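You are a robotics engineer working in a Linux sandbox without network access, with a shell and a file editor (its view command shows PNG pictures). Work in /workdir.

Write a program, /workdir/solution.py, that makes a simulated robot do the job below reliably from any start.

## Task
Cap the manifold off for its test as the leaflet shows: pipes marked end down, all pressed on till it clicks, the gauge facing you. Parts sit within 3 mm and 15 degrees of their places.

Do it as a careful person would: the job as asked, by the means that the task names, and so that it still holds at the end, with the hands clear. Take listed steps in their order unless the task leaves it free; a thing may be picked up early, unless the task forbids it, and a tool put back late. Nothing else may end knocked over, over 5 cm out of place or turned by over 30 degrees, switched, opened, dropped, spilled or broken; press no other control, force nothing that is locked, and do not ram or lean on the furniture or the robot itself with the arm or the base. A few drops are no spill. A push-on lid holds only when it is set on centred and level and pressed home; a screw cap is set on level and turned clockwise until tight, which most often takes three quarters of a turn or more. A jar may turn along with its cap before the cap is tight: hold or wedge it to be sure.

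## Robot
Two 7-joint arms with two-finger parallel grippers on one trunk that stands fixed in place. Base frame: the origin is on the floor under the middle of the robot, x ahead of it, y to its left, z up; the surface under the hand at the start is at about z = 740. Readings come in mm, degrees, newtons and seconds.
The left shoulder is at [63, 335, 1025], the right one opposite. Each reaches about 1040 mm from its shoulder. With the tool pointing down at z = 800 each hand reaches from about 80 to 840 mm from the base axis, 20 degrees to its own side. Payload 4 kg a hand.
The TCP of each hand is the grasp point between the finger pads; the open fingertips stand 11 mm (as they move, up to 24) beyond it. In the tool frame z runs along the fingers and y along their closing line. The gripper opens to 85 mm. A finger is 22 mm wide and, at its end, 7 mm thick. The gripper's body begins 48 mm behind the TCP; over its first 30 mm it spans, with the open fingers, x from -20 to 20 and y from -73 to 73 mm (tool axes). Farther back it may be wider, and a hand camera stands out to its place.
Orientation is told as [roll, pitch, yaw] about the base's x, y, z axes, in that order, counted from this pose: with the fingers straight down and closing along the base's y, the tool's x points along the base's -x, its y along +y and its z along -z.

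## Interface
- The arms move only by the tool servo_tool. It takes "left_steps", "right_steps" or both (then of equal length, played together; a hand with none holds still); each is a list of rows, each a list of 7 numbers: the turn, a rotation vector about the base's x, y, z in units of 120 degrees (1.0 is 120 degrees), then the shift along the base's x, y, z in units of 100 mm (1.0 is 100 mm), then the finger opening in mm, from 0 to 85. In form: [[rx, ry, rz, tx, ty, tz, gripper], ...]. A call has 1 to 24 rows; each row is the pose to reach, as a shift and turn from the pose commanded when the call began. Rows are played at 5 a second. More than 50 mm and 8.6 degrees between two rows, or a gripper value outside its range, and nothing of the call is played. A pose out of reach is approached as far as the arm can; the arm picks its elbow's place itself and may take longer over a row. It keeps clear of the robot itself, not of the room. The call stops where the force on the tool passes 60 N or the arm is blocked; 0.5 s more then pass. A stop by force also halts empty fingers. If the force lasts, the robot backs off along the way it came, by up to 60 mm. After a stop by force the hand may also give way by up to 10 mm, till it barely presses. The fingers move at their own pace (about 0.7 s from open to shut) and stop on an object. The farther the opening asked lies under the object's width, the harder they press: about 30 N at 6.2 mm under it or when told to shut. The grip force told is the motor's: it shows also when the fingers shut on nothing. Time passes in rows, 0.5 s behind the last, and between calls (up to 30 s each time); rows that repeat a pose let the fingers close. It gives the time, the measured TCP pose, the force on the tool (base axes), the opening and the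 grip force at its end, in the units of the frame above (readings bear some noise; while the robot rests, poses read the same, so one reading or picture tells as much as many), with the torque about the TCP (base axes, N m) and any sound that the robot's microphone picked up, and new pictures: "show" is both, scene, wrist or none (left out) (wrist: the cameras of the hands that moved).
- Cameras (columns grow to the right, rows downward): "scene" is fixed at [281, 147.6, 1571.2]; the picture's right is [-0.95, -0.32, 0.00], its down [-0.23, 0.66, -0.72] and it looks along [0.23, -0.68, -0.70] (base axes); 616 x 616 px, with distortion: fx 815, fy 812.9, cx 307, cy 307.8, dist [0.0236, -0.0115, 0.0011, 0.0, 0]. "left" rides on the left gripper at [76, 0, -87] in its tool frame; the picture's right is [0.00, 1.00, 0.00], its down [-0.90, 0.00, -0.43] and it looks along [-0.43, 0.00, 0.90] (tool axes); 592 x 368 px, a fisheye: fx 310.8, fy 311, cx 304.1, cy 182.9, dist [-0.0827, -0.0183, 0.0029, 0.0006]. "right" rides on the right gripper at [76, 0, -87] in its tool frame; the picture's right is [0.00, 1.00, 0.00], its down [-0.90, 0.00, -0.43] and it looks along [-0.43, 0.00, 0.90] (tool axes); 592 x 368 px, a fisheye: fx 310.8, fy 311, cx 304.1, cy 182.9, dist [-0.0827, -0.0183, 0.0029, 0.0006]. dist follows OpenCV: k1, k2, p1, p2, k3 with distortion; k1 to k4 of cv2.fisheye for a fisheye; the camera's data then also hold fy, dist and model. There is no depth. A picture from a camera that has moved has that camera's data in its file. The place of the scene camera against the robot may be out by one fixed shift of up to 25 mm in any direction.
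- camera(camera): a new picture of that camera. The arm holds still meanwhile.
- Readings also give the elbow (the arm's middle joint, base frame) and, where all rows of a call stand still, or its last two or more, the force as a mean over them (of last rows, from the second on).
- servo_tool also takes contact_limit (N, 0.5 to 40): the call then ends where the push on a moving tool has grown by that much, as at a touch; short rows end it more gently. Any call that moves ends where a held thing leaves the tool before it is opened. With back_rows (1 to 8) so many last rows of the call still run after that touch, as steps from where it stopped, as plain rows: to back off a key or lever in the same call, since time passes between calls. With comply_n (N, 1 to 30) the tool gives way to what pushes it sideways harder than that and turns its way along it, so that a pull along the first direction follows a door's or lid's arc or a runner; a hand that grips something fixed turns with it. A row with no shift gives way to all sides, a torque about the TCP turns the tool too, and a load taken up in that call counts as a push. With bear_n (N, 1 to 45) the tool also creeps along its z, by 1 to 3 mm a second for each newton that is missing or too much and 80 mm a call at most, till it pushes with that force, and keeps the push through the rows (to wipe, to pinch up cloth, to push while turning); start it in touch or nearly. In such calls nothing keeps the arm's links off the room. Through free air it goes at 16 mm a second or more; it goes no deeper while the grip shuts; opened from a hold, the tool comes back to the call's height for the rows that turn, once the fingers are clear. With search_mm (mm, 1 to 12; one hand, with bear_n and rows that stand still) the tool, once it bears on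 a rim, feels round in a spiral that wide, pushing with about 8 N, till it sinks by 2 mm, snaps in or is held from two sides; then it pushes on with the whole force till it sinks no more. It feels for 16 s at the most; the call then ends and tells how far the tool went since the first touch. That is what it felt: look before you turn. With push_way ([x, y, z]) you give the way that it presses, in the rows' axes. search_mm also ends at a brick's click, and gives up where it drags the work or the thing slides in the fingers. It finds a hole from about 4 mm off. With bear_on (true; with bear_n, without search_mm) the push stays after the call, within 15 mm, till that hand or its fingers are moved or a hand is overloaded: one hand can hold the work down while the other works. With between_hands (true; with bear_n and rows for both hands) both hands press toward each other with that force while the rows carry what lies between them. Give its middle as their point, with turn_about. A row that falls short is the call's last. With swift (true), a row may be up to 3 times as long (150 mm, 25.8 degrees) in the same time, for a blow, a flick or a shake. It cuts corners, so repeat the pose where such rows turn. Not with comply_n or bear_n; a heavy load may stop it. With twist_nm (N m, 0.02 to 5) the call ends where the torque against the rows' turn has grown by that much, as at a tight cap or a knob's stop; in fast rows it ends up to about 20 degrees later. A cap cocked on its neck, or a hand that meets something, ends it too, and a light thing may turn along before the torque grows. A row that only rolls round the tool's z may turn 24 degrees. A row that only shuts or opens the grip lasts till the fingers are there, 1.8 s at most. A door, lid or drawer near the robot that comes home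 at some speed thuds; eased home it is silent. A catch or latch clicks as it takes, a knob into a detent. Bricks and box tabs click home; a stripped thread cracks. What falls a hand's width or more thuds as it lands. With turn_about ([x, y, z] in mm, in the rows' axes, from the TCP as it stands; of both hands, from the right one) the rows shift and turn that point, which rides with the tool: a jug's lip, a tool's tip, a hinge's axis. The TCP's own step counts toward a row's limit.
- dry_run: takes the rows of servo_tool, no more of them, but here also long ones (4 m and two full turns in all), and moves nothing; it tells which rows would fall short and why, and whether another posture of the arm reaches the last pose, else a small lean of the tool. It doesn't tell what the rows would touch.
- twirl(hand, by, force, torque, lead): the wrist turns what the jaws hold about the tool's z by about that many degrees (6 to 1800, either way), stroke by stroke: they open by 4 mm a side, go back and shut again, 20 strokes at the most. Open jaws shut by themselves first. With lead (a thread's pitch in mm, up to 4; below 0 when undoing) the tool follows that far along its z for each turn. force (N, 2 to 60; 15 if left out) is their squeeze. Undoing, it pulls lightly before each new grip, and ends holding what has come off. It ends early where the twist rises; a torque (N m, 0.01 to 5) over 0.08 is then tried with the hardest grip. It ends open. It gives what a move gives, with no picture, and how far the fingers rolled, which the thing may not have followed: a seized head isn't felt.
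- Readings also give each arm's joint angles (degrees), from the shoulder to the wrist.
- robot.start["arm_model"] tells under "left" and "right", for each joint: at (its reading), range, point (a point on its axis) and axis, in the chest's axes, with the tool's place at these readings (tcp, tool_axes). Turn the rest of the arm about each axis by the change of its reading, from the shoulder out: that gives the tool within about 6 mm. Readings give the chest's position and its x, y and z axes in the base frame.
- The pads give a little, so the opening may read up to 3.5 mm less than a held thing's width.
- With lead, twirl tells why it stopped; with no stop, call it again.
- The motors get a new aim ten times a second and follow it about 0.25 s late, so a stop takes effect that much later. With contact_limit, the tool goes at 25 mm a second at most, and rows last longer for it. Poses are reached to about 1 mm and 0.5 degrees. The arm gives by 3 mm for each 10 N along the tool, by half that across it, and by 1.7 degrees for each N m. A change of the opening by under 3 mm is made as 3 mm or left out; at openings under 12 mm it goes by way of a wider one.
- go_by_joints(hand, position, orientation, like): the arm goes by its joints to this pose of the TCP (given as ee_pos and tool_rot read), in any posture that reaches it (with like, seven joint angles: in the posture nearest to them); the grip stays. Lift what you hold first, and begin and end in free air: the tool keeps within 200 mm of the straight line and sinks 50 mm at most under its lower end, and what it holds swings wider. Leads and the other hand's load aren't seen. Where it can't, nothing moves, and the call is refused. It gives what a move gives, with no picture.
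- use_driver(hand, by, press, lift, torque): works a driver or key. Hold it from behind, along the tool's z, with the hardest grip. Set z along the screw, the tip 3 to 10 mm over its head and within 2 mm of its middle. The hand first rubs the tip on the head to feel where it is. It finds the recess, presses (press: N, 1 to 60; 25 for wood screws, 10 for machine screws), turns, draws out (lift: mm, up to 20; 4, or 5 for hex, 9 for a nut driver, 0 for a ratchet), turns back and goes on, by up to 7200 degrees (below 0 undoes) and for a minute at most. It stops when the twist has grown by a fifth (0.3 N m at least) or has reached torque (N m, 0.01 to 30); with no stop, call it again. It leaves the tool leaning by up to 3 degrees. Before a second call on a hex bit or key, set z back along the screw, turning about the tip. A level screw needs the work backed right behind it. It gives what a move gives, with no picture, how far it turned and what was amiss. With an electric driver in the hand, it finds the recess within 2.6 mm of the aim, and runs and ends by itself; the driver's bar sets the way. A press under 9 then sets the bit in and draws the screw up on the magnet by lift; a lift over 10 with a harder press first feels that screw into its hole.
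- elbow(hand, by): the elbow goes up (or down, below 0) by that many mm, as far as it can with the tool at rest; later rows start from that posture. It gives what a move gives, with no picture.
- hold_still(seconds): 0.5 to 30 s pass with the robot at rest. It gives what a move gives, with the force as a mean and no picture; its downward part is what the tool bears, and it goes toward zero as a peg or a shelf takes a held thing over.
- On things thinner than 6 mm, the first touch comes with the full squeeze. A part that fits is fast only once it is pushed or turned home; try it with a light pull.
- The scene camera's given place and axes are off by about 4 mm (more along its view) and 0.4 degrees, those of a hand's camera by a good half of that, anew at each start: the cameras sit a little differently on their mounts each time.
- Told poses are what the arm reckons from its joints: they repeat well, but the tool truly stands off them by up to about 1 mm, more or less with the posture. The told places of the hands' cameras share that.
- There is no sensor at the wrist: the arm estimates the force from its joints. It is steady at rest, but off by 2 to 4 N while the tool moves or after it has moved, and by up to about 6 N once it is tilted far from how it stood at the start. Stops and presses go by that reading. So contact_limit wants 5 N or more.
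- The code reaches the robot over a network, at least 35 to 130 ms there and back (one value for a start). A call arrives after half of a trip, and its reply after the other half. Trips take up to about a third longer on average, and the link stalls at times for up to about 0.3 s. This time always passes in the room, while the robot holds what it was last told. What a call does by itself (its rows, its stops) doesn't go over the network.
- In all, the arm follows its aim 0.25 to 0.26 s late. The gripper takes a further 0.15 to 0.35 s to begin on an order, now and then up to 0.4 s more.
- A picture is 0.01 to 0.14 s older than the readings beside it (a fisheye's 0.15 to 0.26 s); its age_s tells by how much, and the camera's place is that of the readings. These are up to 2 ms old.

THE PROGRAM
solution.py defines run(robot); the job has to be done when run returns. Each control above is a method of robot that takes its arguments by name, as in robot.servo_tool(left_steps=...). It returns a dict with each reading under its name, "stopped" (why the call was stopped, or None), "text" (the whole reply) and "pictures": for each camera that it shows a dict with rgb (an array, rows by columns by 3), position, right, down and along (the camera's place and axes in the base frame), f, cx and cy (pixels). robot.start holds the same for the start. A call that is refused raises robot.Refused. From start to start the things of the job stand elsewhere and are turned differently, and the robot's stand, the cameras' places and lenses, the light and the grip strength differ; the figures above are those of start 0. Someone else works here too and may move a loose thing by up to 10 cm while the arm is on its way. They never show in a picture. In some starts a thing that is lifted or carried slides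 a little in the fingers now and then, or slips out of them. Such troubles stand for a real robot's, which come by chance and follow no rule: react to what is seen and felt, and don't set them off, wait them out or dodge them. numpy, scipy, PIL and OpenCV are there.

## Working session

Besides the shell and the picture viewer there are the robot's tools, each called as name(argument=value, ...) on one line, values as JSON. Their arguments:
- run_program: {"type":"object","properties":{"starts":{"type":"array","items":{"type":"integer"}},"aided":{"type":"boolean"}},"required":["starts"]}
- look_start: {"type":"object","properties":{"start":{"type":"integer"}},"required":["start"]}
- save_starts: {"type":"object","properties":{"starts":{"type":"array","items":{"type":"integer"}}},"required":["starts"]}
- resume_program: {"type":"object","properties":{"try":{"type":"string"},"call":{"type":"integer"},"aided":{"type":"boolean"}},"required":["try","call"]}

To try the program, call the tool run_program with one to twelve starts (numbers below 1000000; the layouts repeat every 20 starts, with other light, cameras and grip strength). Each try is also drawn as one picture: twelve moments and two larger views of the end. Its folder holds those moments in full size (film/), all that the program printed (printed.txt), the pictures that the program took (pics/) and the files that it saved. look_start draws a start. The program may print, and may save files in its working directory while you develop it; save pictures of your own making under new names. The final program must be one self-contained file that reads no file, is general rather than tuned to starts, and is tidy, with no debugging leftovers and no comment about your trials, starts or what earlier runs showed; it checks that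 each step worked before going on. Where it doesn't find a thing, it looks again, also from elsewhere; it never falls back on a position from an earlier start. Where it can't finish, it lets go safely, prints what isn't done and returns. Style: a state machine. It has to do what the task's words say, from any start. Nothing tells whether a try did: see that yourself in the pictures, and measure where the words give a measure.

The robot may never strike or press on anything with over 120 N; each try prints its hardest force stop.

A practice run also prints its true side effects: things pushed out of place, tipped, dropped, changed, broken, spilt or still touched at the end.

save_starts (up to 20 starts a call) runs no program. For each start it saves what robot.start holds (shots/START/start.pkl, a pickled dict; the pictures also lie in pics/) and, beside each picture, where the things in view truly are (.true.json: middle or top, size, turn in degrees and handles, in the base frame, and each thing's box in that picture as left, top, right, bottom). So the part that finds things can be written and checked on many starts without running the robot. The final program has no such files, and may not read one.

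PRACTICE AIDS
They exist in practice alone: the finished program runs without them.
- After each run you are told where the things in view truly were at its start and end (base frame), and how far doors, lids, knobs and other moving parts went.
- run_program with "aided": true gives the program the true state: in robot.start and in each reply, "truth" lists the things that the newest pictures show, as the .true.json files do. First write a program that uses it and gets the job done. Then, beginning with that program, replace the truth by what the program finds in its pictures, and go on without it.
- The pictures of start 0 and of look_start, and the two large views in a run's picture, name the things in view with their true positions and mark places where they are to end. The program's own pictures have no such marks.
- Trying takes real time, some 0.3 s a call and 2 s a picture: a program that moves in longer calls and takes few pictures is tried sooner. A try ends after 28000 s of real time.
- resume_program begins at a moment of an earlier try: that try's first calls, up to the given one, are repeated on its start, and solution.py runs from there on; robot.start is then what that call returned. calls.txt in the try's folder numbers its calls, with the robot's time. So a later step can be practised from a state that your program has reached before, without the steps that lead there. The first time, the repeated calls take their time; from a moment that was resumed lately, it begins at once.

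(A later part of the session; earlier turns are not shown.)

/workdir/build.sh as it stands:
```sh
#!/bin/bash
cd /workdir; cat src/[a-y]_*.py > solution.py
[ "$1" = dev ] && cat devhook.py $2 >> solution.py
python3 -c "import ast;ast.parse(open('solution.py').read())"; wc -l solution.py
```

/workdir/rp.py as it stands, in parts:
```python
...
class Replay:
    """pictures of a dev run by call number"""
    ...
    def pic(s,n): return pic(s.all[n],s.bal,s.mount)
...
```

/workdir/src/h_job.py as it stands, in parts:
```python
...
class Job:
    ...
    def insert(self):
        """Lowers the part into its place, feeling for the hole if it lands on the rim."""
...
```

View /workdir/runs/018_start32/film.png

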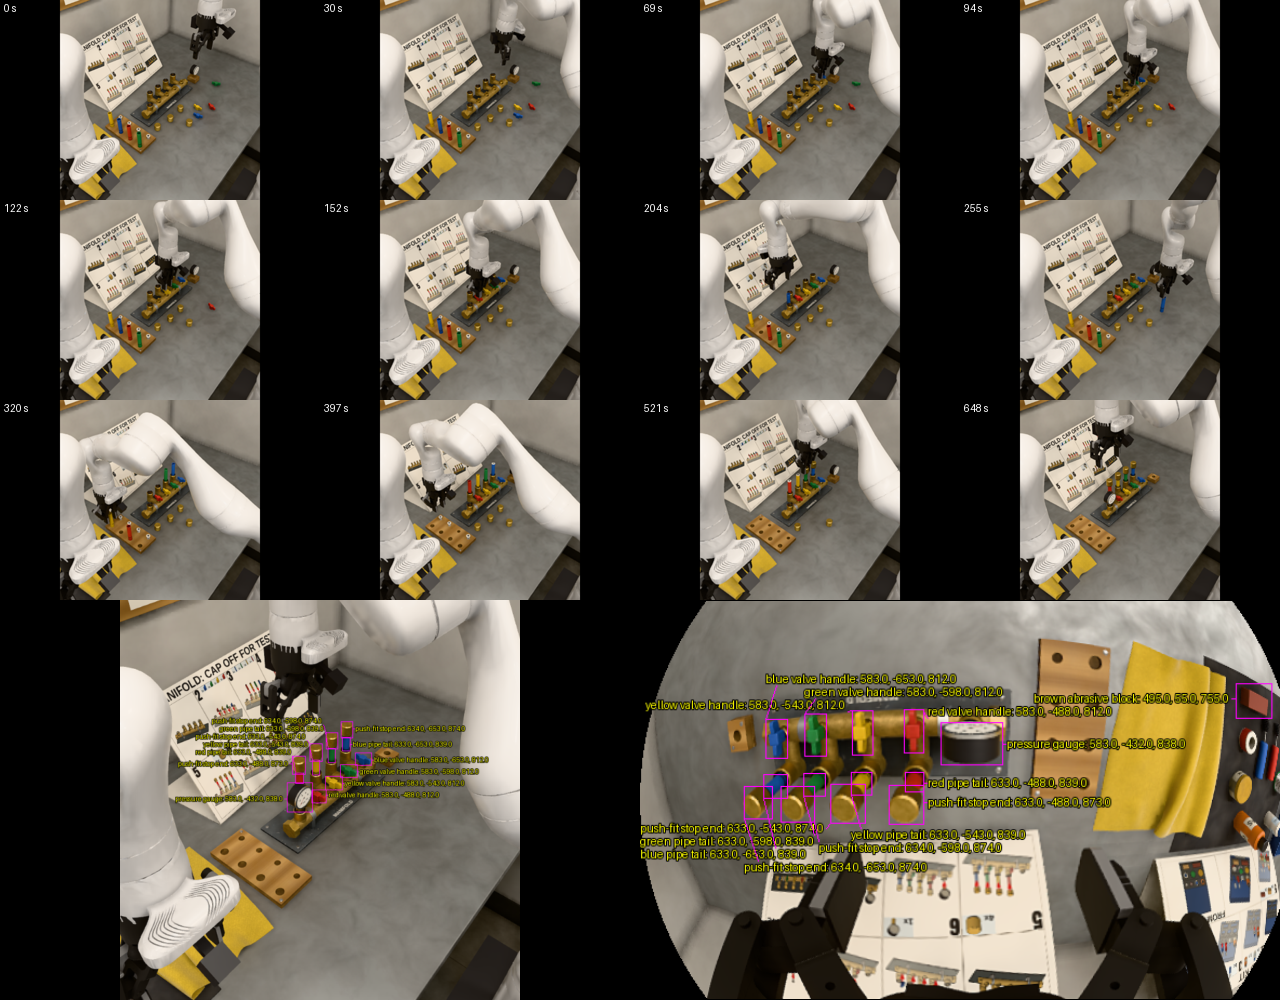

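```bash
cd /workdir; cat > /tmp/m1.py <<'E'
import sys; sys.path.insert(0,'/workdir')
from rp import *
R=Replay('018_start32'); t=[]
for n,s,p in R.shots:
    if p=='blue pipe' and s=='GRASP' or p=='green pipe' and s=='GRASP':
        a=np.clip(R.pic(n).rgb,0,255).astype(np.uint8)[60:260,230:380,::-1].copy(); a=cv2.resize(a,None,fx=2,fy=2); cv2.putText(a,f'{n} {p}',(2,14),0,.5,(0,255,0)); t.append(a)
cv2.imwrite('/workdir/v/m1.png',np.hstack(t))
E
python3 /tmp/m1.py; ./build.sh dev drophook.py
```

```text
1689 solution.py
```

View /workdir/v/m1.png

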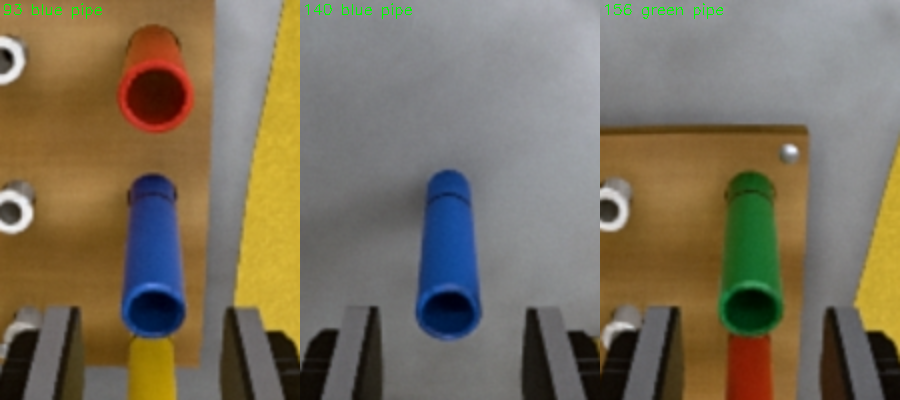

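run_program(starts=[102,106,107,109,112,116], aided=true)

```text
start 102: the program ran to its end; ended at 2101 s after 1032 calls; force stops 0; side effects: mf stop red on the floor; picture: runs/019_start102/film.png
truly, at the start (base frame, mm): white pipe liner middle [507.0, -334.0, 757.0], turned 90.0 degrees; white pipe liner middle [559.0, -334.0, 757.0], turned 90.0 degrees; white pipe liner middle [611.0, -334.0, 757.0], turned 90.0 degrees; white pipe liner middle [663.0, -334.0, 757.0], turned 90.0 degrees; red valve handle middle [426.0, -643.0, 750.0], turned -73.0 degrees; red pipe tail middle [559.0, -286.0, 789.0], turned 90.0 degrees; push-fit stop end middle [418.0, -473.0, 754.0], turned 124.0 degrees; yellow valve handle middle [508.0, -543.0, 750.0], turned -95.0 degrees; yellow pipe tail middle [663.0, -286.0, 789.0], turned 90.0 degrees; push-fit stop end middle [501.0, -398.0, 754.0], turned 122.0 degrees; green valve handle middle [482.0, -810.0, 750.0], turned -87.0 degrees; green pipe tail middle [507.0, -286.0, 789.0], turned 90.0 degrees; push-fit stop end middle [473.0, -480.0, 754.0], turned 87.0 degrees; blue valve handle middle [395.0, -542.0, 750.0], turned -53.0 degrees; blue pipe tail middle [611.0, -286.0, 789.0], turned 90.0 degrees; push-fit stop end middle [516.0, -478.0, 754.0], turned 96.0 degrees
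truly, at the end (base frame, mm): white pipe liner middle [606.0, -490.0, 796.0], turned -162.0 degrees; white pipe liner middle [633.0, -653.0, 871.0], turned -60.0 degrees; white pipe liner middle [633.0, -598.0, 871.0], turned -120.0 degrees; white pipe liner middle [633.0, -488.0, 871.0], turned 137.0 degrees; red valve handle middle [583.0, -488.0, 812.0], turned -92.0 degrees; red pipe tail middle [633.0, -488.0, 839.0], turned 60.0 degrees; push-fit stop end middle [950.0, -887.0, 13.0], turned 77.0 degrees; yellow valve handle middle [583.0, -543.0, 812.0], turned -92.0 degrees; yellow pipe tail middle [633.0, -543.0, 839.0], turned -31.0 degrees; push-fit stop end middle [633.0, -543.0, 873.0], turned 118.0 degrees; green valve handle middle [583.0, -598.0, 812.0], turned -90.0 degrees; green pipe tail middle [633.0, -598.0, 839.0], turned 90.0 degrees; push-fit stop end middle [624.0, -569.0, 759.0], turned 72.0 degrees; blue valve handle middle [583.0, -653.0, 812.0], turned -90.0 degrees; blue pipe tail middle [633.0, -653.0, 839.0], turned 89.0 degrees; push-fit stop end middle [634.0, -653.0, 874.0], turned 91.0 degrees
carry: The part has left the fingers. 
carry: The part has left the fingers. 
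carry: The part has left the fingers. 
carry: The part has left the fingers. 
carry: The part has left the fingers. 
carry: The part has left the fingers. 
carry: The part has left the fingers. 
carry: The part has left the fingers. 
carry: The part has left the fingers. 
carry: The part has left the fingers. 
carry: The part has left the fingers. 
carry: The part has left the fingers. 
carry: The part has left the fingers. 
carry: The part has left the fingers. 
carry: The part has left the fingers. 
carry: The part has left the fingers. 
carry: The part has left the fingers. 
The manifold is capped off.

start 106: the program ran to its end; ended at 2131 s after 1027 calls; force stops 0; side effects: none; picture: runs/019_start106/film.png
truly, at the start (base frame, mm): white pipe liner middle [507.0, -334.0, 757.0], turned 90.0 degrees; white pipe liner middle [559.0, -334.0, 757.0], turned 90.0 degrees; white pipe liner middle [611.0, -334.0, 757.0], turned 90.0 degrees; white pipe liner middle [663.0, -334.0, 757.0], turned 90.0 degrees; red valve handle middle [409.0, -649.0, 750.0], turned -92.0 degrees; red pipe tail middle [559.0, -286.0, 789.0], turned 90.0 degrees; push-fit stop end middle [426.0, -392.0, 754.0], turned 98.0 degrees; yellow valve handle middle [436.0, -564.0, 750.0], turned -114.0 degrees; yellow pipe tail middle [663.0, -286.0, 789.0], turned 90.0 degrees; push-fit stop end middle [460.0, -451.0, 754.0], turned 91.0 degrees; green valve handle middle [438.0, -709.0, 750.0], turned -96.0 degrees; green pipe tail middle [507.0, -286.0, 789.0], turned 90.0 degrees; push-fit stop end middle [434.0, -506.0, 754.0], turned 88.0 degrees; blue valve handle middle [488.0, -603.0, 750.0], turned -89.0 degrees; blue pipe tail middle [611.0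, -286.0, 789.0], turned 90.0 degrees; push-fit stop end middle [522.0, -529.0, 754.0], turned 90.0 degrees
truly, at the end (base frame, mm): white pipe liner middle [669.0, -489.0, 747.0], turned -19.0 degrees; white pipe liner middle [694.0, -628.0, 747.0], turned -176.0 degrees; white pipe liner middle [632.0, -598.0, 871.0], turned 55.0 degrees; white pipe liner middle [629.0, -366.0, 747.0], turned -29.0 degrees; red valve handle middle [583.0, -488.0, 812.0], turned 90.0 degrees; red pipe tail middle [633.0, -488.0, 839.0], turned -149.0 degrees; push-fit stop end middle [700.0, -471.0, 753.0], turned -24.0 degrees; yellow valve handle middle [583.0, -543.0, 812.0], turned 90.0 degrees; yellow pipe tail middle [633.0, -543.0, 839.0], turned 60.0 degrees; push-fit stop end middle [633.0, -543.0, 874.0], turned 74.0 degrees; green valve handle middle [583.0, -598.0, 812.0], turned -92.0 degrees; green pipe tail middle [633.0, -598.0, 839.0], turned 1.0 degrees; push-fit stop end middle [612.0, -564.0, 759.0], turned -101.0 degrees; blue valve handle middle [583.0, -653.0, 812.0], turned -90.0 degrees; blue pipe tail middle [633.0, -653.0, 839.0], turned 55.0 degrees; push-fit stop end middle [633.0, -653.0, 874.0], turned 86.0 degrees
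carry: The part has left the fingers. 
carry: The part has left the fingers. 
carry: The part has left the fingers. 
carry: The part has left the fingers. 
carry: The part has left the fingers. 
carry: The part has left the fingers. 
carry: The part has left the fingers. 
carry: The part has left the fingers. 
carry: The part has left the fingers. 
carry: The part has left the fingers. 
carry: The part has left the fingers. 
carry: The part has left the fingers. 
carry: The part has left the fingers. 
carry: The part has left the fingers. 
carry: The part has left the fingers. 
carry: The part has left the fingers. 
carry: The part has left the fingers. 
The manifold is capped off.

start 107: the program ran to its end; ended at 1906 s after 967 calls; force stops 0; side effects: none; picture: runs/019_start107/film.png
truly, at the start (base frame, mm): white pipe liner middle [507.0, -334.0, 757.0], turned 90.0 degrees; white pipe liner middle [559.0, -334.0, 757.0], turned 90.0 degrees; white pipe liner middle [611.0, -334.0, 757.0], turned 90.0 degrees; white pipe liner middle [663.0, -334.0, 757.0], turned 90.0 degrees; red valve handle middle [419.0, -703.0, 750.0], turned -136.0 degrees; red pipe tail middle [559.0, -286.0, 789.0], turned 90.0 degrees; push-fit stop end middle [487.0, -406.0, 754.0], turned 127.0 degrees; yellow valve handle middle [435.0, -559.0, 750.0], turned -71.0 degrees; yellow pipe tail middle [663.0, -286.0, 789.0], turned 90.0 degrees; push-fit stop end middle [435.0, -471.0, 754.0], turned 85.0 degrees; green valve handle middle [571.0, -829.0, 750.0], turned -107.0 degrees; green pipe tail middle [507.0, -286.0, 789.0], turned 90.0 degrees; push-fit stop end middle [490.0, -509.0, 754.0], turned 70.0 degrees; blue valve handle middle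 [492.0, -646.0, 750.0], turned -72.0 degrees; blue pipe tail middle [611.0, -286.0, 789.0], turned 90.0 degrees; push-fit stop end middle [493.0, -563.0, 754.0], turned 72.0 degrees
truly, at the end (base frame, mm): white pipe liner middle [507.0, -334.0, 757.0], turned 90.0 degrees; white pipe liner middle [559.0, -334.0, 757.0], turned 90.0 degrees; white pipe liner middle [611.0, -334.0, 757.0], turned 90.0 degrees; white pipe liner middle [663.0, -334.0, 757.0], turned 100.0 degrees; red valve handle middle [583.0, -488.0, 812.0], turned -90.0 degrees; red pipe tail middle [756.0, -468.0, 748.0], turned -34.0 degrees; push-fit stop end middle [487.0, -406.0, 754.0], turned 127.0 degrees; yellow valve handle middle [583.0, -543.0, 812.0], turned -90.0 degrees; yellow pipe tail middle [985.0, -274.0, 748.0], turned -2.0 degrees; push-fit stop end middle [435.0, -471.0, 754.0], turned 85.0 degrees; green valve handle middle [583.0, -598.0, 812.0], turned -91.0 degrees; green pipe tail middle [633.0, -598.0, 839.0], turned -60.0 degrees; push-fit stop end middle [633.0, -598.0, 873.0], turned 55.0 degrees; blue valve handle middle [583.0, -653.0, 812.0], turned -90.0 degrees; blue pipe tail middle [633.0, -653.0, 839.0], turned 118.0 degrees; push-fit stop end middle [633.0, -653.0, 874.0], turned 59.0 degrees
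carry: The part has left the fingers. 
carry: The part has left the fingers. 
carry: The part has left the fingers. 
carry: The part has left the fingers. 
carry: The part has left the fingers. 
carry: The part has left the fingers. 
carry: The part has left the fingers. 
carry: The part has left the fingers. 
locate: The arm has met something, or has not got where it was sent. out of reach
locate: The arm has met something, or has not got where it was sent. out of reach
locate: The arm has met something, or has not got where it was sent. out of reach
locate: The arm has met something, or has not got where it was sent. out of reach
locate: The arm has met something, or has not got where it was sent. out of reach
locate: The arm has met something, or has not got where it was sent. out of reach
locate: The arm has met something, or has not got where it was sent. out of reach
locate: The arm has met something, or has not got where it was sent. out of reach
locate: The arm has met something, or has not got where it was sent. out of reach
locate: The arm has met something, or has not got where it was sent. out of reach
locate: The arm has met something, or has not got where it was sent. out of reach
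locate: The arm has met something, or has not got where it was sent. out of reach
locate: The arm has met something, or has not got where it was sent. out of reach
locate: The arm has met something, or has not got where it was sent. out of reach
carry: The part has left the fingers. 
carry: The part has left the fingers. 
carry: The part has left the fingers. 
The manifold is capped off.

start 109: the program ran to its end; ended at 2485 s after 1207 calls; force stops 0; side effects: none; picture: runs/019_start109/film.png
truly, at the start (base frame, mm): white pipe liner middle [507.0, -334.0, 757.0], turned 90.0 degrees; white pipe liner middle [559.0, -334.0, 757.0], turned 90.0 degrees; white pipe liner middle [611.0, -334.0, 757.0], turned 90.0 degrees; white pipe liner middle [663.0, -334.0, 757.0], turned 90.0 degrees; red valve handle middle [464.0, -713.0, 750.0], turned -129.0 degrees; red pipe tail middle [559.0, -286.0, 789.0], turned 90.0 degrees; push-fit stop end middle [514.0, -394.0, 754.0], turned 108.0 degrees; yellow valve handle middle [505.0, -617.0, 750.0], turned -111.0 degrees; yellow pipe tail middle [663.0, -286.0, 789.0], turned 90.0 degrees; push-fit stop end middle [468.0, -424.0, 754.0], turned 90.0 degrees; green valve handle middle [424.0, -649.0, 750.0], turned -118.0 degrees; green pipe tail middle [507.0, -286.0, 789.0], turned 90.0 degrees; push-fit stop end middle [472.0, -497.0, 754.0], turned 83.0 degrees; blue valve handle middle [497.0, -662.0, 750.0], turned -84.0 degrees; blue pipe tail middle [611.0, -286.0, 789.0], turned 90.0 degrees; push-fit stop end middle [477.0, -549.0, 754.0], turned 116.0 degrees
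truly, at the end (base frame, mm): white pipe liner middle [615.0, -522.0, 757.0], turned -151.0 degrees; white pipe liner middle [633.0, -561.0, 753.0], turned 129.0 degrees; white pipe liner middle [633.0, -598.0, 871.0], turned -91.0 degrees; white pipe liner middle [701.0, -445.0, 747.0], turned 25.0 degrees; red valve handle middle [583.0, -488.0, 812.0], turned -90.0 degrees; red pipe tail middle [633.0, -488.0, 839.0], turned -128.0 degrees; push-fit stop end middle [514.0, -394.0, 754.0], turned 108.0 degrees; yellow valve handle middle [583.0, -543.0, 812.0], turned -89.0 degrees; yellow pipe tail middle [633.0, -543.0, 839.0], turned 41.0 degrees; push-fit stop end middle [468.0, -424.0, 754.0], turned 90.0 degrees; green valve handle middle [583.0, -598.0, 812.0], turned -90.0 degrees; green pipe tail middle [633.0, -598.0, 839.0], turned -42.0 degrees; push-fit stop end middle [472.0, -497.0, 754.0], turned 83.0 degrees; blue valve handle middle [583.0, -653.0, 812.0], turned -90.0 degrees; blue pipe tail middle [633.0, -653.0, 839.0], turned -29.0 degrees; push-fit stop end middle [508.0, -557.0, 753.0], turned -150.0 degrees
carry: The part has left the fingers. 
carry: The part has left the fingers. 
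carry: The part has left the fingers. 
carry: The part has left the fingers. 
carry: The part has left the fingers. 
carry: The part has left the fingers. 
carry: The part has left the fingers. 
put_down: The part has left the fingers. 
carry: The part has left the fingers. 
carry: The part has left the fingers. 
carry: The part has left the fingers. 
carry: The part has left the fingers. 
carry: The part has left the fingers. 
carry: The part has left the fingers. 
.backed(42)), [grasp.tool]]):
       ~~~~~~~~~~~~~~~~~~~^^^^^^^^^^^^^^^^^^^^^^^^^^^^^^^^^^^^^^^^^^^^^^^^
  File "solution.py", line 1002, in can_follow
    return "fall short" not in self.robot.dry_run(right_steps=[self.row(each) for each in poses[1:]])["text"]
                               ~~~~~~~~~~~~~~~~~~^^^^^^^^^^^^^^^^^^^^^^^^^^^^^^^^^^^^^^^^^^^^^^^^^^^^
  File "solution.py", line 1593, in call
    if _time.time() - _T0 > _LIMIT or s.n > _CALLS: raise KeyboardInterrupt('guard')
                                                    ^^^^^^^^^^^^^^^^^^^^^^^^^^^^^^^^
KeyboardInterrupt: guard

start 112: the program ran to its end; ended at 1439 s after 665 calls; force stops 0; side effects: none; picture: runs/019_start112/film.png
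truly, at the start (base frame, mm): white pipe liner middle [507.0, -334.0, 757.0], turned 90.0 degrees; white pipe liner middle [559.0, -334.0, 757.0], turned 93.0 degrees; white pipe liner middle [611.0, -334.0, 757.0], turned 90.0 degrees; white pipe liner middle [663.0, -334.0, 757.0], turned 90.0 degrees; red valve handle middle [407.0, -647.0, 750.0], turned -109.0 degrees; red pipe tail middle [559.0, -286.0, 789.0], turned 90.0 degrees; push-fit stop end middle [429.0, -502.0, 754.0], turned 59.0 degrees; yellow valve handle middle [453.0, -603.0, 750.0], turned -94.0 degrees; yellow pipe tail middle [663.0, -286.0, 789.0], turned 90.0 degrees; push-fit stop end middle [515.0, -399.0, 754.0], turned 100.0 degrees; green valve handle middle [475.0, -803.0, 750.0], turned -65.0 degrees; green pipe tail middle [507.0, -286.0, 789.0], turned 90.0 degrees; push-fit stop end middle [505.0, -471.0, 754.0], turned 110.0 degrees; blue valve handle middle [425.0, -562.0, 750.0], turned -78.0 degrees; blue pipe tail middle [611.0, -286.0, 789.0], turned 90.0 degrees; push-fit stop end middle [507.0, -546.0, 754.0], turned 65.0 degrees
truly, at the end (base frame, mm): white pipe liner middle [633.0, -543.0, 871.0], turned 85.0 degrees; white pipe liner middle [640.0, -628.0, 753.0], turned 37.0 degrees; white pipe liner middle [731.0, -418.0, 747.0], turned -130.0 degrees; white pipe liner middle [663.0, -334.0, 757.0], turned 90.0 degrees; red valve handle middle [583.0, -488.0, 812.0], turned -90.0 degrees; red pipe tail middle [571.0, -362.0, 748.0], turned 91.0 degrees; push-fit stop end middle [381.0, -507.0, 754.0], turned 122.0 degrees; yellow valve handle middle [583.0, -543.0, 812.0], turned -89.0 degrees; yellow pipe tail middle [633.0, -543.0, 839.0], turned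 -128.0 degrees; push-fit stop end middle [633.0, -542.0, 874.0], turned 80.0 degrees; green valve handle middle [583.0, -598.0, 812.0], turned -90.0 degrees; green pipe tail middle [633.0, -598.0, 839.0], turned 88.0 degrees; push-fit stop end middle [708.0, -745.0, 753.0], turned -77.0 degrees; blue valve handle middle [583.0, -653.0, 812.0], turned 90.0 degrees; blue pipe tail middle [633.0, -653.0, 839.0], turned -32.0 degrees; push-fit stop end middle [633.0, -653.0, 873.0], turned 59.0 degrees
carry: The part has left the fingers. 
carry: The part has left the fingers. 
carry: The part has left the fingers. 
carry: The part has left the fingers. 
carry: The part has left the fingers. 
carry: The part has left the fingers. 
carry: The part has left the fingers. 
carry: The part has left the fingers. 
carry: The part has left the fingers. 
carry: The part has left the fingers. 
carry: The part has left the fingers. 
carry: The part has left the fingers. 
carry: The part has left the fingers. 
carry: The part has left the fingers. 
carry: The part has left the fingers. 
The manifold is capped off.

start 116: the program ran to its end; ended at 1957 s after 971 calls; force stops 0; side effects: none; picture: runs/019_start116/film.png
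truly, at the start (base frame, mm): white pipe liner middle [507.0, -334.0, 757.0], turned 90.0 degrees; white pipe liner middle [559.0, -334.0, 757.0], turned 90.0 degrees; white pipe liner middle [611.0, -334.0, 757.0], turned 90.0 degrees; white pipe liner middle [663.0, -334.0, 757.0], turned 90.0 degrees; red valve handle middle [441.0, -715.0, 750.0], turned -105.0 degrees; red pipe tail middle [559.0, -286.0, 789.0], turned 90.0 degrees; push-fit stop end middle [495.0, -384.0, 754.0], turned 82.0 degrees; yellow valve handle middle [480.0, -577.0, 750.0], turned -114.0 degrees; yellow pipe tail middle [663.0, -286.0, 789.0], turned 90.0 degrees; push-fit stop end middle [422.0, -556.0, 754.0], turned 85.0 degrees; green valve handle middle [564.0, -833.0, 750.0], turned -113.0 degrees; green pipe tail middle [507.0, -286.0, 789.0], turned 90.0 degrees; push-fit stop end middle [436.0, -493.0, 754.0], turned 61.0 degrees; blue valve handle middle [505.0, -731.0, 750.0], turned -61.0 degrees; blue pipe tail middle [611.0, -286.0, 789.0], turned 90.0 degrees; push-fit stop end middle [494.0, -528.0, 754.0], turned 93.0 degrees
truly, at the end (base frame, mm): white pipe liner middle [633.0, -488.0, 871.0], turned 94.0 degrees; white pipe liner middle [663.0, -334.0, 757.0], turned 90.0 degrees; red valve handle middle [583.0, -488.0, 812.0], turned 90.0 degrees; red pipe tail middle [633.0, -488.0, 839.0], turned -159.0 degrees; push-fit stop end middle [490.0, -386.0, 754.0], turned 80.0 degrees; yellow valve handle middle [583.0, -543.0, 812.0], turned -90.0 degrees; yellow pipe tail middle [696.0, -481.0, 748.0], turned 175.0 degrees; push-fit stop end middle [634.0, -488.0, 874.0], turned 77.0 degrees; green valve handle middle [583.0, -598.0, 812.0], turned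 91.0 degrees; green pipe tail middle [633.0, -598.0, 839.0], turned -16.0 degrees; push-fit stop end middle [633.0, -598.0, 873.0], turned 135.0 degrees; blue valve handle middle [583.0, -653.0, 812.0], turned -88.0 degrees; blue pipe tail middle [633.0, -653.0, 839.0], turned -53.0 degrees; push-fit stop end middle [633.0, -653.0, 874.0], turned 89.0 degrees; pressure gauge middle [458.0, -575.0, 752.0], turned 151.0 degrees; brown abrasive block middle [495.0, 55.0, 755.0], turned -90.0 degrees
carry: The part has left the fingers. 
carry: The part has left the fingers. 
carry: The part has left the fingers. 
carry: The part has left the fingers. 
carry: The part has left the fingers. 
carry: The part has left the fingers. 
carry: The part has left the fingers. 
carry: The part has left the fingers. 
carry: The part has left the fingers. 
carry: The part has left the fingers. 
carry: The part has left the fingers. 
carry: The part has left the fingers. 
carry: The part has left the fingers. 
carry: The part has left the fingers. 
carry: The part has left the fingers. 
The manifold is capped off.
```

```bash
cd /workdir; cat drops.py; python3 drops.py 019 all
```

```text
import re,sys,glob
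AB=dict(LOCATE='l',GRASP='g',CARRY='c',INSERT='i',PRESS='p',SEARCH='S',RIGHT='R',PUT_DOWN='D',BACK_OFF='B',NUDGE='N',GIVE_UP='G')
tot={}
for d in sorted(glob.glob(f'runs/{sys.argv[1]}_start*'),key=lambda d:int(d.split('start')[1])):
    cur=None;n=0;out=[]
    for l in open(d+'/log.txt'):
        m=re.match(r'\s+(\d+) \d+',l)
        if m: n=int(m.group(1))
        m=re.match(r'DROP (.*) row (\d+) of (\d+)',l)
        if m: cur=dict(n=n,name=m[1],k=int(m[2])-int(m[3]),s='',t=None,ok=True,est=None); out.append(cur); continue
        if not cur: continue
        m=re.match(r'([A-Z_]+) (.*)',l)
        if m and m[1] in AB and not cur.get('end'): cur['s']+=AB[m[1]]
        if l.startswith('  TRUTH') and cur['t'] is None and not cur.get('end') and len(l)>12: cur['t']=re.sub(r'\.0\b| ','',l[8:].strip())[1:-1]
        if l.startswith('FAILED') and not cur.get('end'): cur['ok']=False; cur['end']=True
        if l.startswith('  done'): cur['end']=True
    print(d[5:])
    for c in out:
        k=c['name'].split()[-1]; tot.setdefault(k,[0,0]); tot[k][0]+=c['ok']; tot[k][1]+=1
        if not c['ok'] or len(sys.argv)>2: print('  ',c['n'],'ok  ' if c['ok'] else 'FAIL',c['name'],c['k'],(c['t'] or '')[:60],c['s'][1:50])
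print(tot)
019_start102
   36 ok   blue handle -3 ([440,-652,750],-88,0) pSlSlgRDlgcip
   114 ok   green handle -6 ([534,-706,750],-95,1) SllgRDlgcip
   180 ok   yellow handle 4 ([583,-543,812],-92,0) p
   197 ok   red handle 3 ([583,-488,812],-92,0) p
   213 ok   blue pipe -10 ([620,-430,789],88,0) Sllgcip
   256 ok   green pipe -7 ([210,21,748],-61,90) SlSlgRDlgRDlgcip
   404 ok   yellow pipe 1 ([438,-564,748],60,90) DlgRDlgRDlgcip
   490 ok   red pipe 2 ([457,-574,783],60,0) Dlgcip
   529 ok   liner -11 ([619,-367,747],-113,85) SlSlgRDlgRDlgcip
   617 ok   liner -9 ([617,-414,753],50,85) SlSlgRDlgRDlgcip
   705 FAIL liner -2 ([606,-490,796],-162,90) pSllgRlgR
   748 ok   liner -9 ([668,-334,759],85,72) SllgRlgRDlgRDlgcip
   850 ok   stop end 3 ([634,-653,874],91,0) p
   866 FAIL stop end -2 ([624,-569,759],72,89) pSlgRlgR
   900 ok   stop end -1 ([633,-543,873],118,0) p
   916 FAIL stop end -3 ([950,-887,13],77,90) pSlSlgRlgR
   951 ok   gauge -1 ([402,-444,752],45,90) pSlSlSlgRDlgcip
019_start106
   36 ok   blue handle 2 ([583,-653,812],-90,0) p
   54 ok   green handle 3 ([583,-598,812],-92,0) p
   70 ok   yellow handle -4 ([540,-568,753],-106,169) pSllgRDlgRDlgRDlgRDlgcip
   224 ok   red handle -5 ([495,-588,747],94,90) pSllgRDlgcip
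   292 ok   blue pipe -7 ([500,-443,748],-48,90) SlSlgRDlgcip
   360 ok   green pipe 1 ([457,-605,748],60,90) DlgRDlgRDlgcip
   442 ok   yellow pipe 3 ([456,-603,783],60,0) Dlgcip
   481 ok   red pipe -5 ([571,-328,762],-178,90) pSllgRDlgcip
   554 FAIL liner -2 ([694,-628,747],-176,85) pSlSlSlSlSlSlgRlgR
   636 ok   liner -13 ([618,-309,761],7,85) SllgRDlgcip
   700 FAIL liner 2 ([679,-512,747],111,85) pSlSlgRlgR
   745 FAIL liner -8 ([629,-366,747],-29,85) SllgRlgR
   784 ok   stop end -1 ([633,-653,874],86,0) p
   801 FAIL stop end -1 ([612,-564,759],-101,90) pSlgRlgR
   834 ok   stop end -4 ([476,-487,753],-154,90) pSlSlgRDlgcip
   911 FAIL stop end -1 ([700,-471,753],-24,90) pSllgRlgR
   953 FAIL gauge -7  SlSllSlSllgRlgR
019_start107
   58 ok   blue handle -3 ([499,-636,750],-98,180) pSllgRDlgRDlgcip
   169 ok   green handle -6 ([472,-615,750],-110,0) SlSlgcip
   218 ok   yellow handle -6 ([464,-517,761],82,90) SllgRDlgRDlgcip
   304 ok   red handle -9 ([454,-658,750],-128,0) Sllgcip
   347 ok   blue pipe -7 ([491,-592,748],-79,90) SllgRDlgRDlgcip
   437 ok   green pipe 2 ([553,-517,778],98,142) pSllgRDlgRDlgcip
   530 FAIL yellow pipe -10 ([985,-274,748],-2,90) SlS
   671 FAIL red pipe -5 ([756,-468,748],-34,90) pSllgRlgR
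   867 ok   stop end 3 ([633,-653,874],59,0) p
   883 ok   stop end 0 ([633,-598,873],55,0) p
   899 ok   gauge -8  SlgRDlgRDlgcip
019_start109
   36 ok   blue handle 1 ([583,-653,812],-90,0) p
   52 ok   green handle -9 ([425,-649,750],-121,0) Sllgcip
   96 ok   yellow handle 1 ([583,-543,812],-89,0) p
   112 ok   red handle -4 ([527,-608,750],111,0) pSlSlgRDlgcip
   186 ok   blue pipe -1 ([430,-627,748],-131,90) DlgRDlgcip
   254 ok   green pipe 4 ([416,-610,748],-131,90) DlgRDlgcip
   321 ok   yellow pipe -1 ([560,-582,754],-144,90) pSlSlgRDBSlgRDlgcip
   412 ok   red pipe 3 ([405,-604,783],-130,0) Dlgcip
   453 FAIL liner -5 ([633,-561,753],129,85) pSlSlSlSlSlSlSlSlSlSlSlSlSlSlSlSllSlSlSlSlSlSlSlS
   826 ok   liner -14 ([633,-561,753],129,85),([609,-338,759],141,77) SlgRlgRDlgcip
   896 FAIL liner -2 ([615,-522,757],-151,180),([633,-561,753],129,85) pSlSlSlSlSlSlSlSlSlSlSlSlSlSlSlSlSlS
   1130 FAIL liner -1 ([615,-522,757],-151,180),([633,-561,753],129,85),([701,-445 pSlSlSlgRlgR
   1186 ok   stop end -8 ([508,-557,753],-150,90) SllgR
019_start112
   36 ok   blue handle -4 ([538,-625,751],-84,6) pSllgRDlgcip
   107 ok   green handle 0 ([583,-598,812],-90,0) p
   123 ok   yellow handle 1 ([583,-543,812],-89,0) p
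   140 ok   red handle 0 ([583,-488,812],-90,0) p
   159 ok   blue pipe 3 ([459,-628,748],-130,90) DlgRDlgcip
   224 ok   green pipe -12 ([531,-348,797],89,0) Sllgcip
   267 ok   yellow pipe -8 ([654,-401,754],90,90) SlgRDlgRDlgcip
   344 FAIL red pipe -9 ([571,-362,748],91,90) SlgRlgR
   374 FAIL liner 1 ([640,-628,753],37,85) pSlgRlgR
   408 FAIL liner -7 ([731,-418,747],-130,85) SllSlSlgRlgR
   488 ok   liner 2 ([634,-543,871],86,0) p
   505 ok   stop end 3 ([633,-653,873],59,0) p
   521 FAIL stop end -1 ([708,-745,753],-77,90) pSlSlgRlgR
   556 ok   stop end 4 ([633,-542,874],80,0) p
   573 ok   gauge -1  pSlSllSlSlgRDlgcip
019_start116
   36 ok   blue handle 2 ([583,-653,812],-88,0) p
   74 ok   green handle -5 ([497,-615,750],82,0) pSllgcip
   124 ok   yellow handle -4 ([504,-620,747],78,90) pSllgRDlgRDlgcip
   221 ok   red handle -6 ([547,-607,755],-92,164) SllgRDlgRDlgRDlgRDlgRDlgcip
   380 ok   blue pipe 0 ([480,-646,748],-129,90) DlgRDlgcip
   446 ok   green pipe -3 ([611,-572,783],180,42) pSlgRDlgcip
   506 FAIL yellow pipe -3 ([696,-481,748],175,90) pSllgRlgR
   548 ok   red pipe -10 ([559,-312,772],23,75) SllgRDlgcip
   612 ok   liner -8 ([531,-474,747],-99,85) SlSlgRDlgRDlgRDlgcip
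   725 ok   liner -8 ([617,-427,757],92,0) SlSlgcip
   772 ok   liner 1 ([633,-487,871],93,0) p
   789 ok   stop end 4 ([633,-653,874],89,0) p
   805 ok   stop end -7 ([533,-451,753],52,89) SllgRDlgRDlgcip
   890 ok   stop end 1 ([634,-488,874],77,0) p
   907 FAIL gauge -3  pSlgRllgRlgRD
{'handle': [24, 24], 'pipe': [20, 24], 'liner': [9, 18], 'end': [12, 17], 'gauge': [3, 5]}
```

```bash
cd /workdir; for r in runs/00[5-9]_* runs/01[0578]_*; do [ -f $r/log.txt ] && grep -H -B4 "left the tool" $r/log.txt | grep -E "^[^ ]*[-:] +[0-9]+ [0-9]+|CARRY" | cut -c6-175; done
```

```text
015_start2/log.txt-    66 2  [424.5, -643.9, 766.9] [0.2, 0.2, 16.5] F [1.0, 1.0, 3.0] w 14.0 t 142.3  
015_start2/log.txt-CARRY red handle
015_start2/log.txt:    67 19  [471.4, -597.1, 839.0] [-0.1, 0.1, 11.9] F [-2.0, 0.0, 2.0] w 0.0 t 144.6 stopped in row 9 (right hand): the held thing left the tool; the c
015_start2/log.txt-CARRY blue pipe
015_start2/log.txt-    97 19  [626.8, -526.7, 912.0] [0.1, -0.1, 0.2] F [0.0, -1.0, 1.0] w 15.1 t 212.6  
015_start2/log.txt:    98 12 show=wrist [633.0, -629.0, 912.1] [0.1, -0.1, 0.2] F [-0.0, -2.0, 2.0] w 0.0 t 214.3 stopped in row 7 (right hand): the held thing left the t
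017_start17/log.txt-    411 11  [623.5, 233.1, 808.9] [-5.7, 30.1, -143.9] F [-3.0, -2.0, 3.0] w 34.8 t 825.6  
017_start17/log.txt-    412 5  [637.0, 241.7, 804.6] [-5.4, 30.9, -144.0] F [-8.0, -13.0, 24.0] w 38.4 t 827.6  
017_start17/log.txt-    413 5  [637.6, 241.2, 806.2] [-6.0, 32.1, -144.0] F [-4.0, -3.0, 3.0] w 34.0 t 830.5 stopped in row 5 (right hand): the arm was blocked; the comma
017_start17/log.txt:    415 2  [636.4, 240.5, 805.0] [-6.1, 32.2, -144.0] F [-2.0, 0.0, -3.0] w 34.8 t 831.1 stopped in row 1 (right hand): the held thing left the tool; 
017_start17/log.txt-    424 14  [636.9, 235.1, 808.3] [-10.5, -29.5, 98.8] F [-1.0, -0.0, 2.0] w 23.2 t 848.1  stops so far: 1
017_start17/log.txt-    425 5  [642.5, 253.4, 807.4] [-12.3, -30.6, 100.1] F [-4.0, -4.0, 23.0] w 20.8 t 849.7  stops so far: 1
017_start17/log.txt-    426 5  [642.8, 253.4, 808.3] [-12.2, -30.7, 99.7] F [-4.0, -4.0, 3.0] w 19.2 t 851.8 stopped in row 5 (right hand): the arm was blocked; the comma
017_start17/log.txt:    428 2  [641.7, 248.9, 814.1] [-12.2, -30.7, 99.7] F [1.0, 1.0, -2.0] w 23.2 t 852.6 stopped in row 1 (right hand): the held thing left the tool; t
017_start17/log.txt-    435 7  [625.5, 271.0, 806.2] [-5.6, 29.9, -172.8] F [-1.0, -1.0, -1.0] w 34.8 t 867.9  stops so far: 2
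017_start17/log.txt-    436 5  [638.9, 276.0, 801.3] [-6.0, 31.0, -173.1] F [-7.0, -7.0, 20.0] w 38.4 t 870.0  stops so far: 2
017_start17/log.txt-    437 5  [639.8, 277.0, 799.7] [-6.0, 31.7, -173.2] F [-12.0, -12.0, 33.0] w 42.4 t 872.1  stops so far: 2
017_start17/log.txt:    439 2  [625.8, 270.8, 785.3] [-5.8, 30.2, -172.7] F [-1.0, -0.0, -2.0] w 35.2 t 873.9 stopped in row 2 (right hand): the held thing left the tool;
017_start17/log.txt-    484 11  [639.5, 270.1, 808.3] [-9.1, -30.0, 74.1] F [-1.0, 0.0, 1.0] w 27.2 t 909.2  stops so far: 2
017_start17/log.txt-    485 5  [648.2, 280.3, 809.1] [-10.3, -30.7, 74.8] F [-7.0, -8.0, 20.0] w 25.6 t 911.3  stops so far: 2
017_start17/log.txt-    486 5  [649.3, 282.6, 807.8] [-10.5, -29.8, 75.3] F [-3.0, -0.0, 2.0] w 26.0 t 913.4 stopped in row 5 (right hand): the arm was blocked; the comma
017_start17/log.txt:    488 2  [650.9, 278.8, 807.3] [-10.6, -29.9, 75.0] F [-1.0, 0.0, -1.0] w 31.2 t 914.0 stopped in row 1 (right hand): the held thing left the tool; 
017_start17/log.txt-    494 11  [654.8, 274.0, 810.1] [-1.1, -30.3, 70.1] F [-1.0, -0.0, 3.0] w 27.6 t 927.2  stops so far: 3
017_start17/log.txt-    495 5  [660.5, 286.5, 808.8] [-1.8, -31.5, 70.7] F [-1.0, -1.0, 19.0] w 29.2 t 929.7  stops so far: 3
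017_start17/log.txt-    496 5  [660.3, 288.5, 809.6] [-2.1, -31.3, 71.1] F [-1.0, -0.0, 1.0] w 24.8 t 932.8 stopped in row 5 (right hand): the arm was blocked; the comman
017_start17/log.txt:    498 2  [658.4, 282.4, 814.9] [-2.0, -31.3, 70.6] F [0.0, 0.0, -2.0] w 26.8 t 933.7 stopped in row 1 (right hand): the held thing left the tool; th
017_start17/log.txt-    513 10  [638.8, 289.2, 807.4] [6.1, 30.1, -143.8] F [0.0, -1.0, 0.0] w 27.6 t 954.1  stops so far: 4
017_start17/log.txt-    514 5  [646.0, 292.4, 804.3] [6.7, 30.1, -144.2] F [-15.0, -16.0, 18.0] w 29.2 t 955.7  stops so far: 4
017_start17/log.txt-    515 5  [652.0, 286.5, 802.3] [6.7, 30.4, -144.6] F [-25.0, -32.0, 35.0] w 30.8 t 958.2  stops so far: 4
017_start17/log.txt:    517 2  [643.0, 290.7, 803.4] [6.5, 30.9, -143.7] F [0.0, -3.0, -1.0] w 25.6 t 959.9 stopped in row 2 (right hand): the held thing left the tool; t
017_start28/log.txt-    294 8 contact_limit=8 [429.5, -516.5, 769.1] [0.1, 0.7, 0.1] F [-1.0, -0.0, 2.0] w 42.4 t 521.5  
017_start28/log.txt-    295 2  [429.5, -516.4, 769.2] [0.1, 0.7, 0.1] F [-1.0, -0.0, 2.0] w 26.0 t 523.0  
017_start28/log.txt-CARRY stop end
017_start28/log.txt:    296 15 show=wrist [474.5, -522.1, 849.0] [0.1, 0.9, 0.1] F [-1.0, -0.0, 2.0] w 0.0 t 524.5 stopped in row 5 (right hand): the held thing left the 
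018_start27/log.txt-    231 4 contact_limit=8 [506.9, -333.7, 784.5] [0.3, -0.3, 0.4] F [-0.0, 2.0, 2.0] w 30.7 t 457.3  
018_start27/log.txt-    232 2  [506.7, -333.7, 784.4] [0.3, -0.3, 0.4] F [-0.0, 2.0, 2.0] w 14.9 t 458.9  
018_start27/log.txt-CARRY liner
018_start27/log.txt:    233 15  [563.7, -427.1, 889.2] [0.3, -0.3, 0.4] F [-1.0, 1.0, 2.0] w 0.0 t 461.1 stopped in row 7 (right hand): the held thing left the tool; the 
018_start32/log.txt-    95 13 contact_limit=8 [609.7, -285.7, 812.7] [-0.1, 0.0, 0.1] F [0.0, -0.0, 1.0] w 30.8 t 163.9  
018_start32/log.txt-    96 2  [609.7, -285.6, 813.0] [-0.1, -0.1, 0.0] F [-0.0, -1.0, 1.0] w 15.2 t 165.2  
018_start32/log.txt-CARRY blue pipe
018_start32/log.txt:    97 19  [623.6, -511.3, 911.8] [0.0, 0.0, 0.1] F [1.0, -1.0, -1.0] w 0.0 t 168.2 stopped in row 11 (right hand): the held thing left the tool; the 
```

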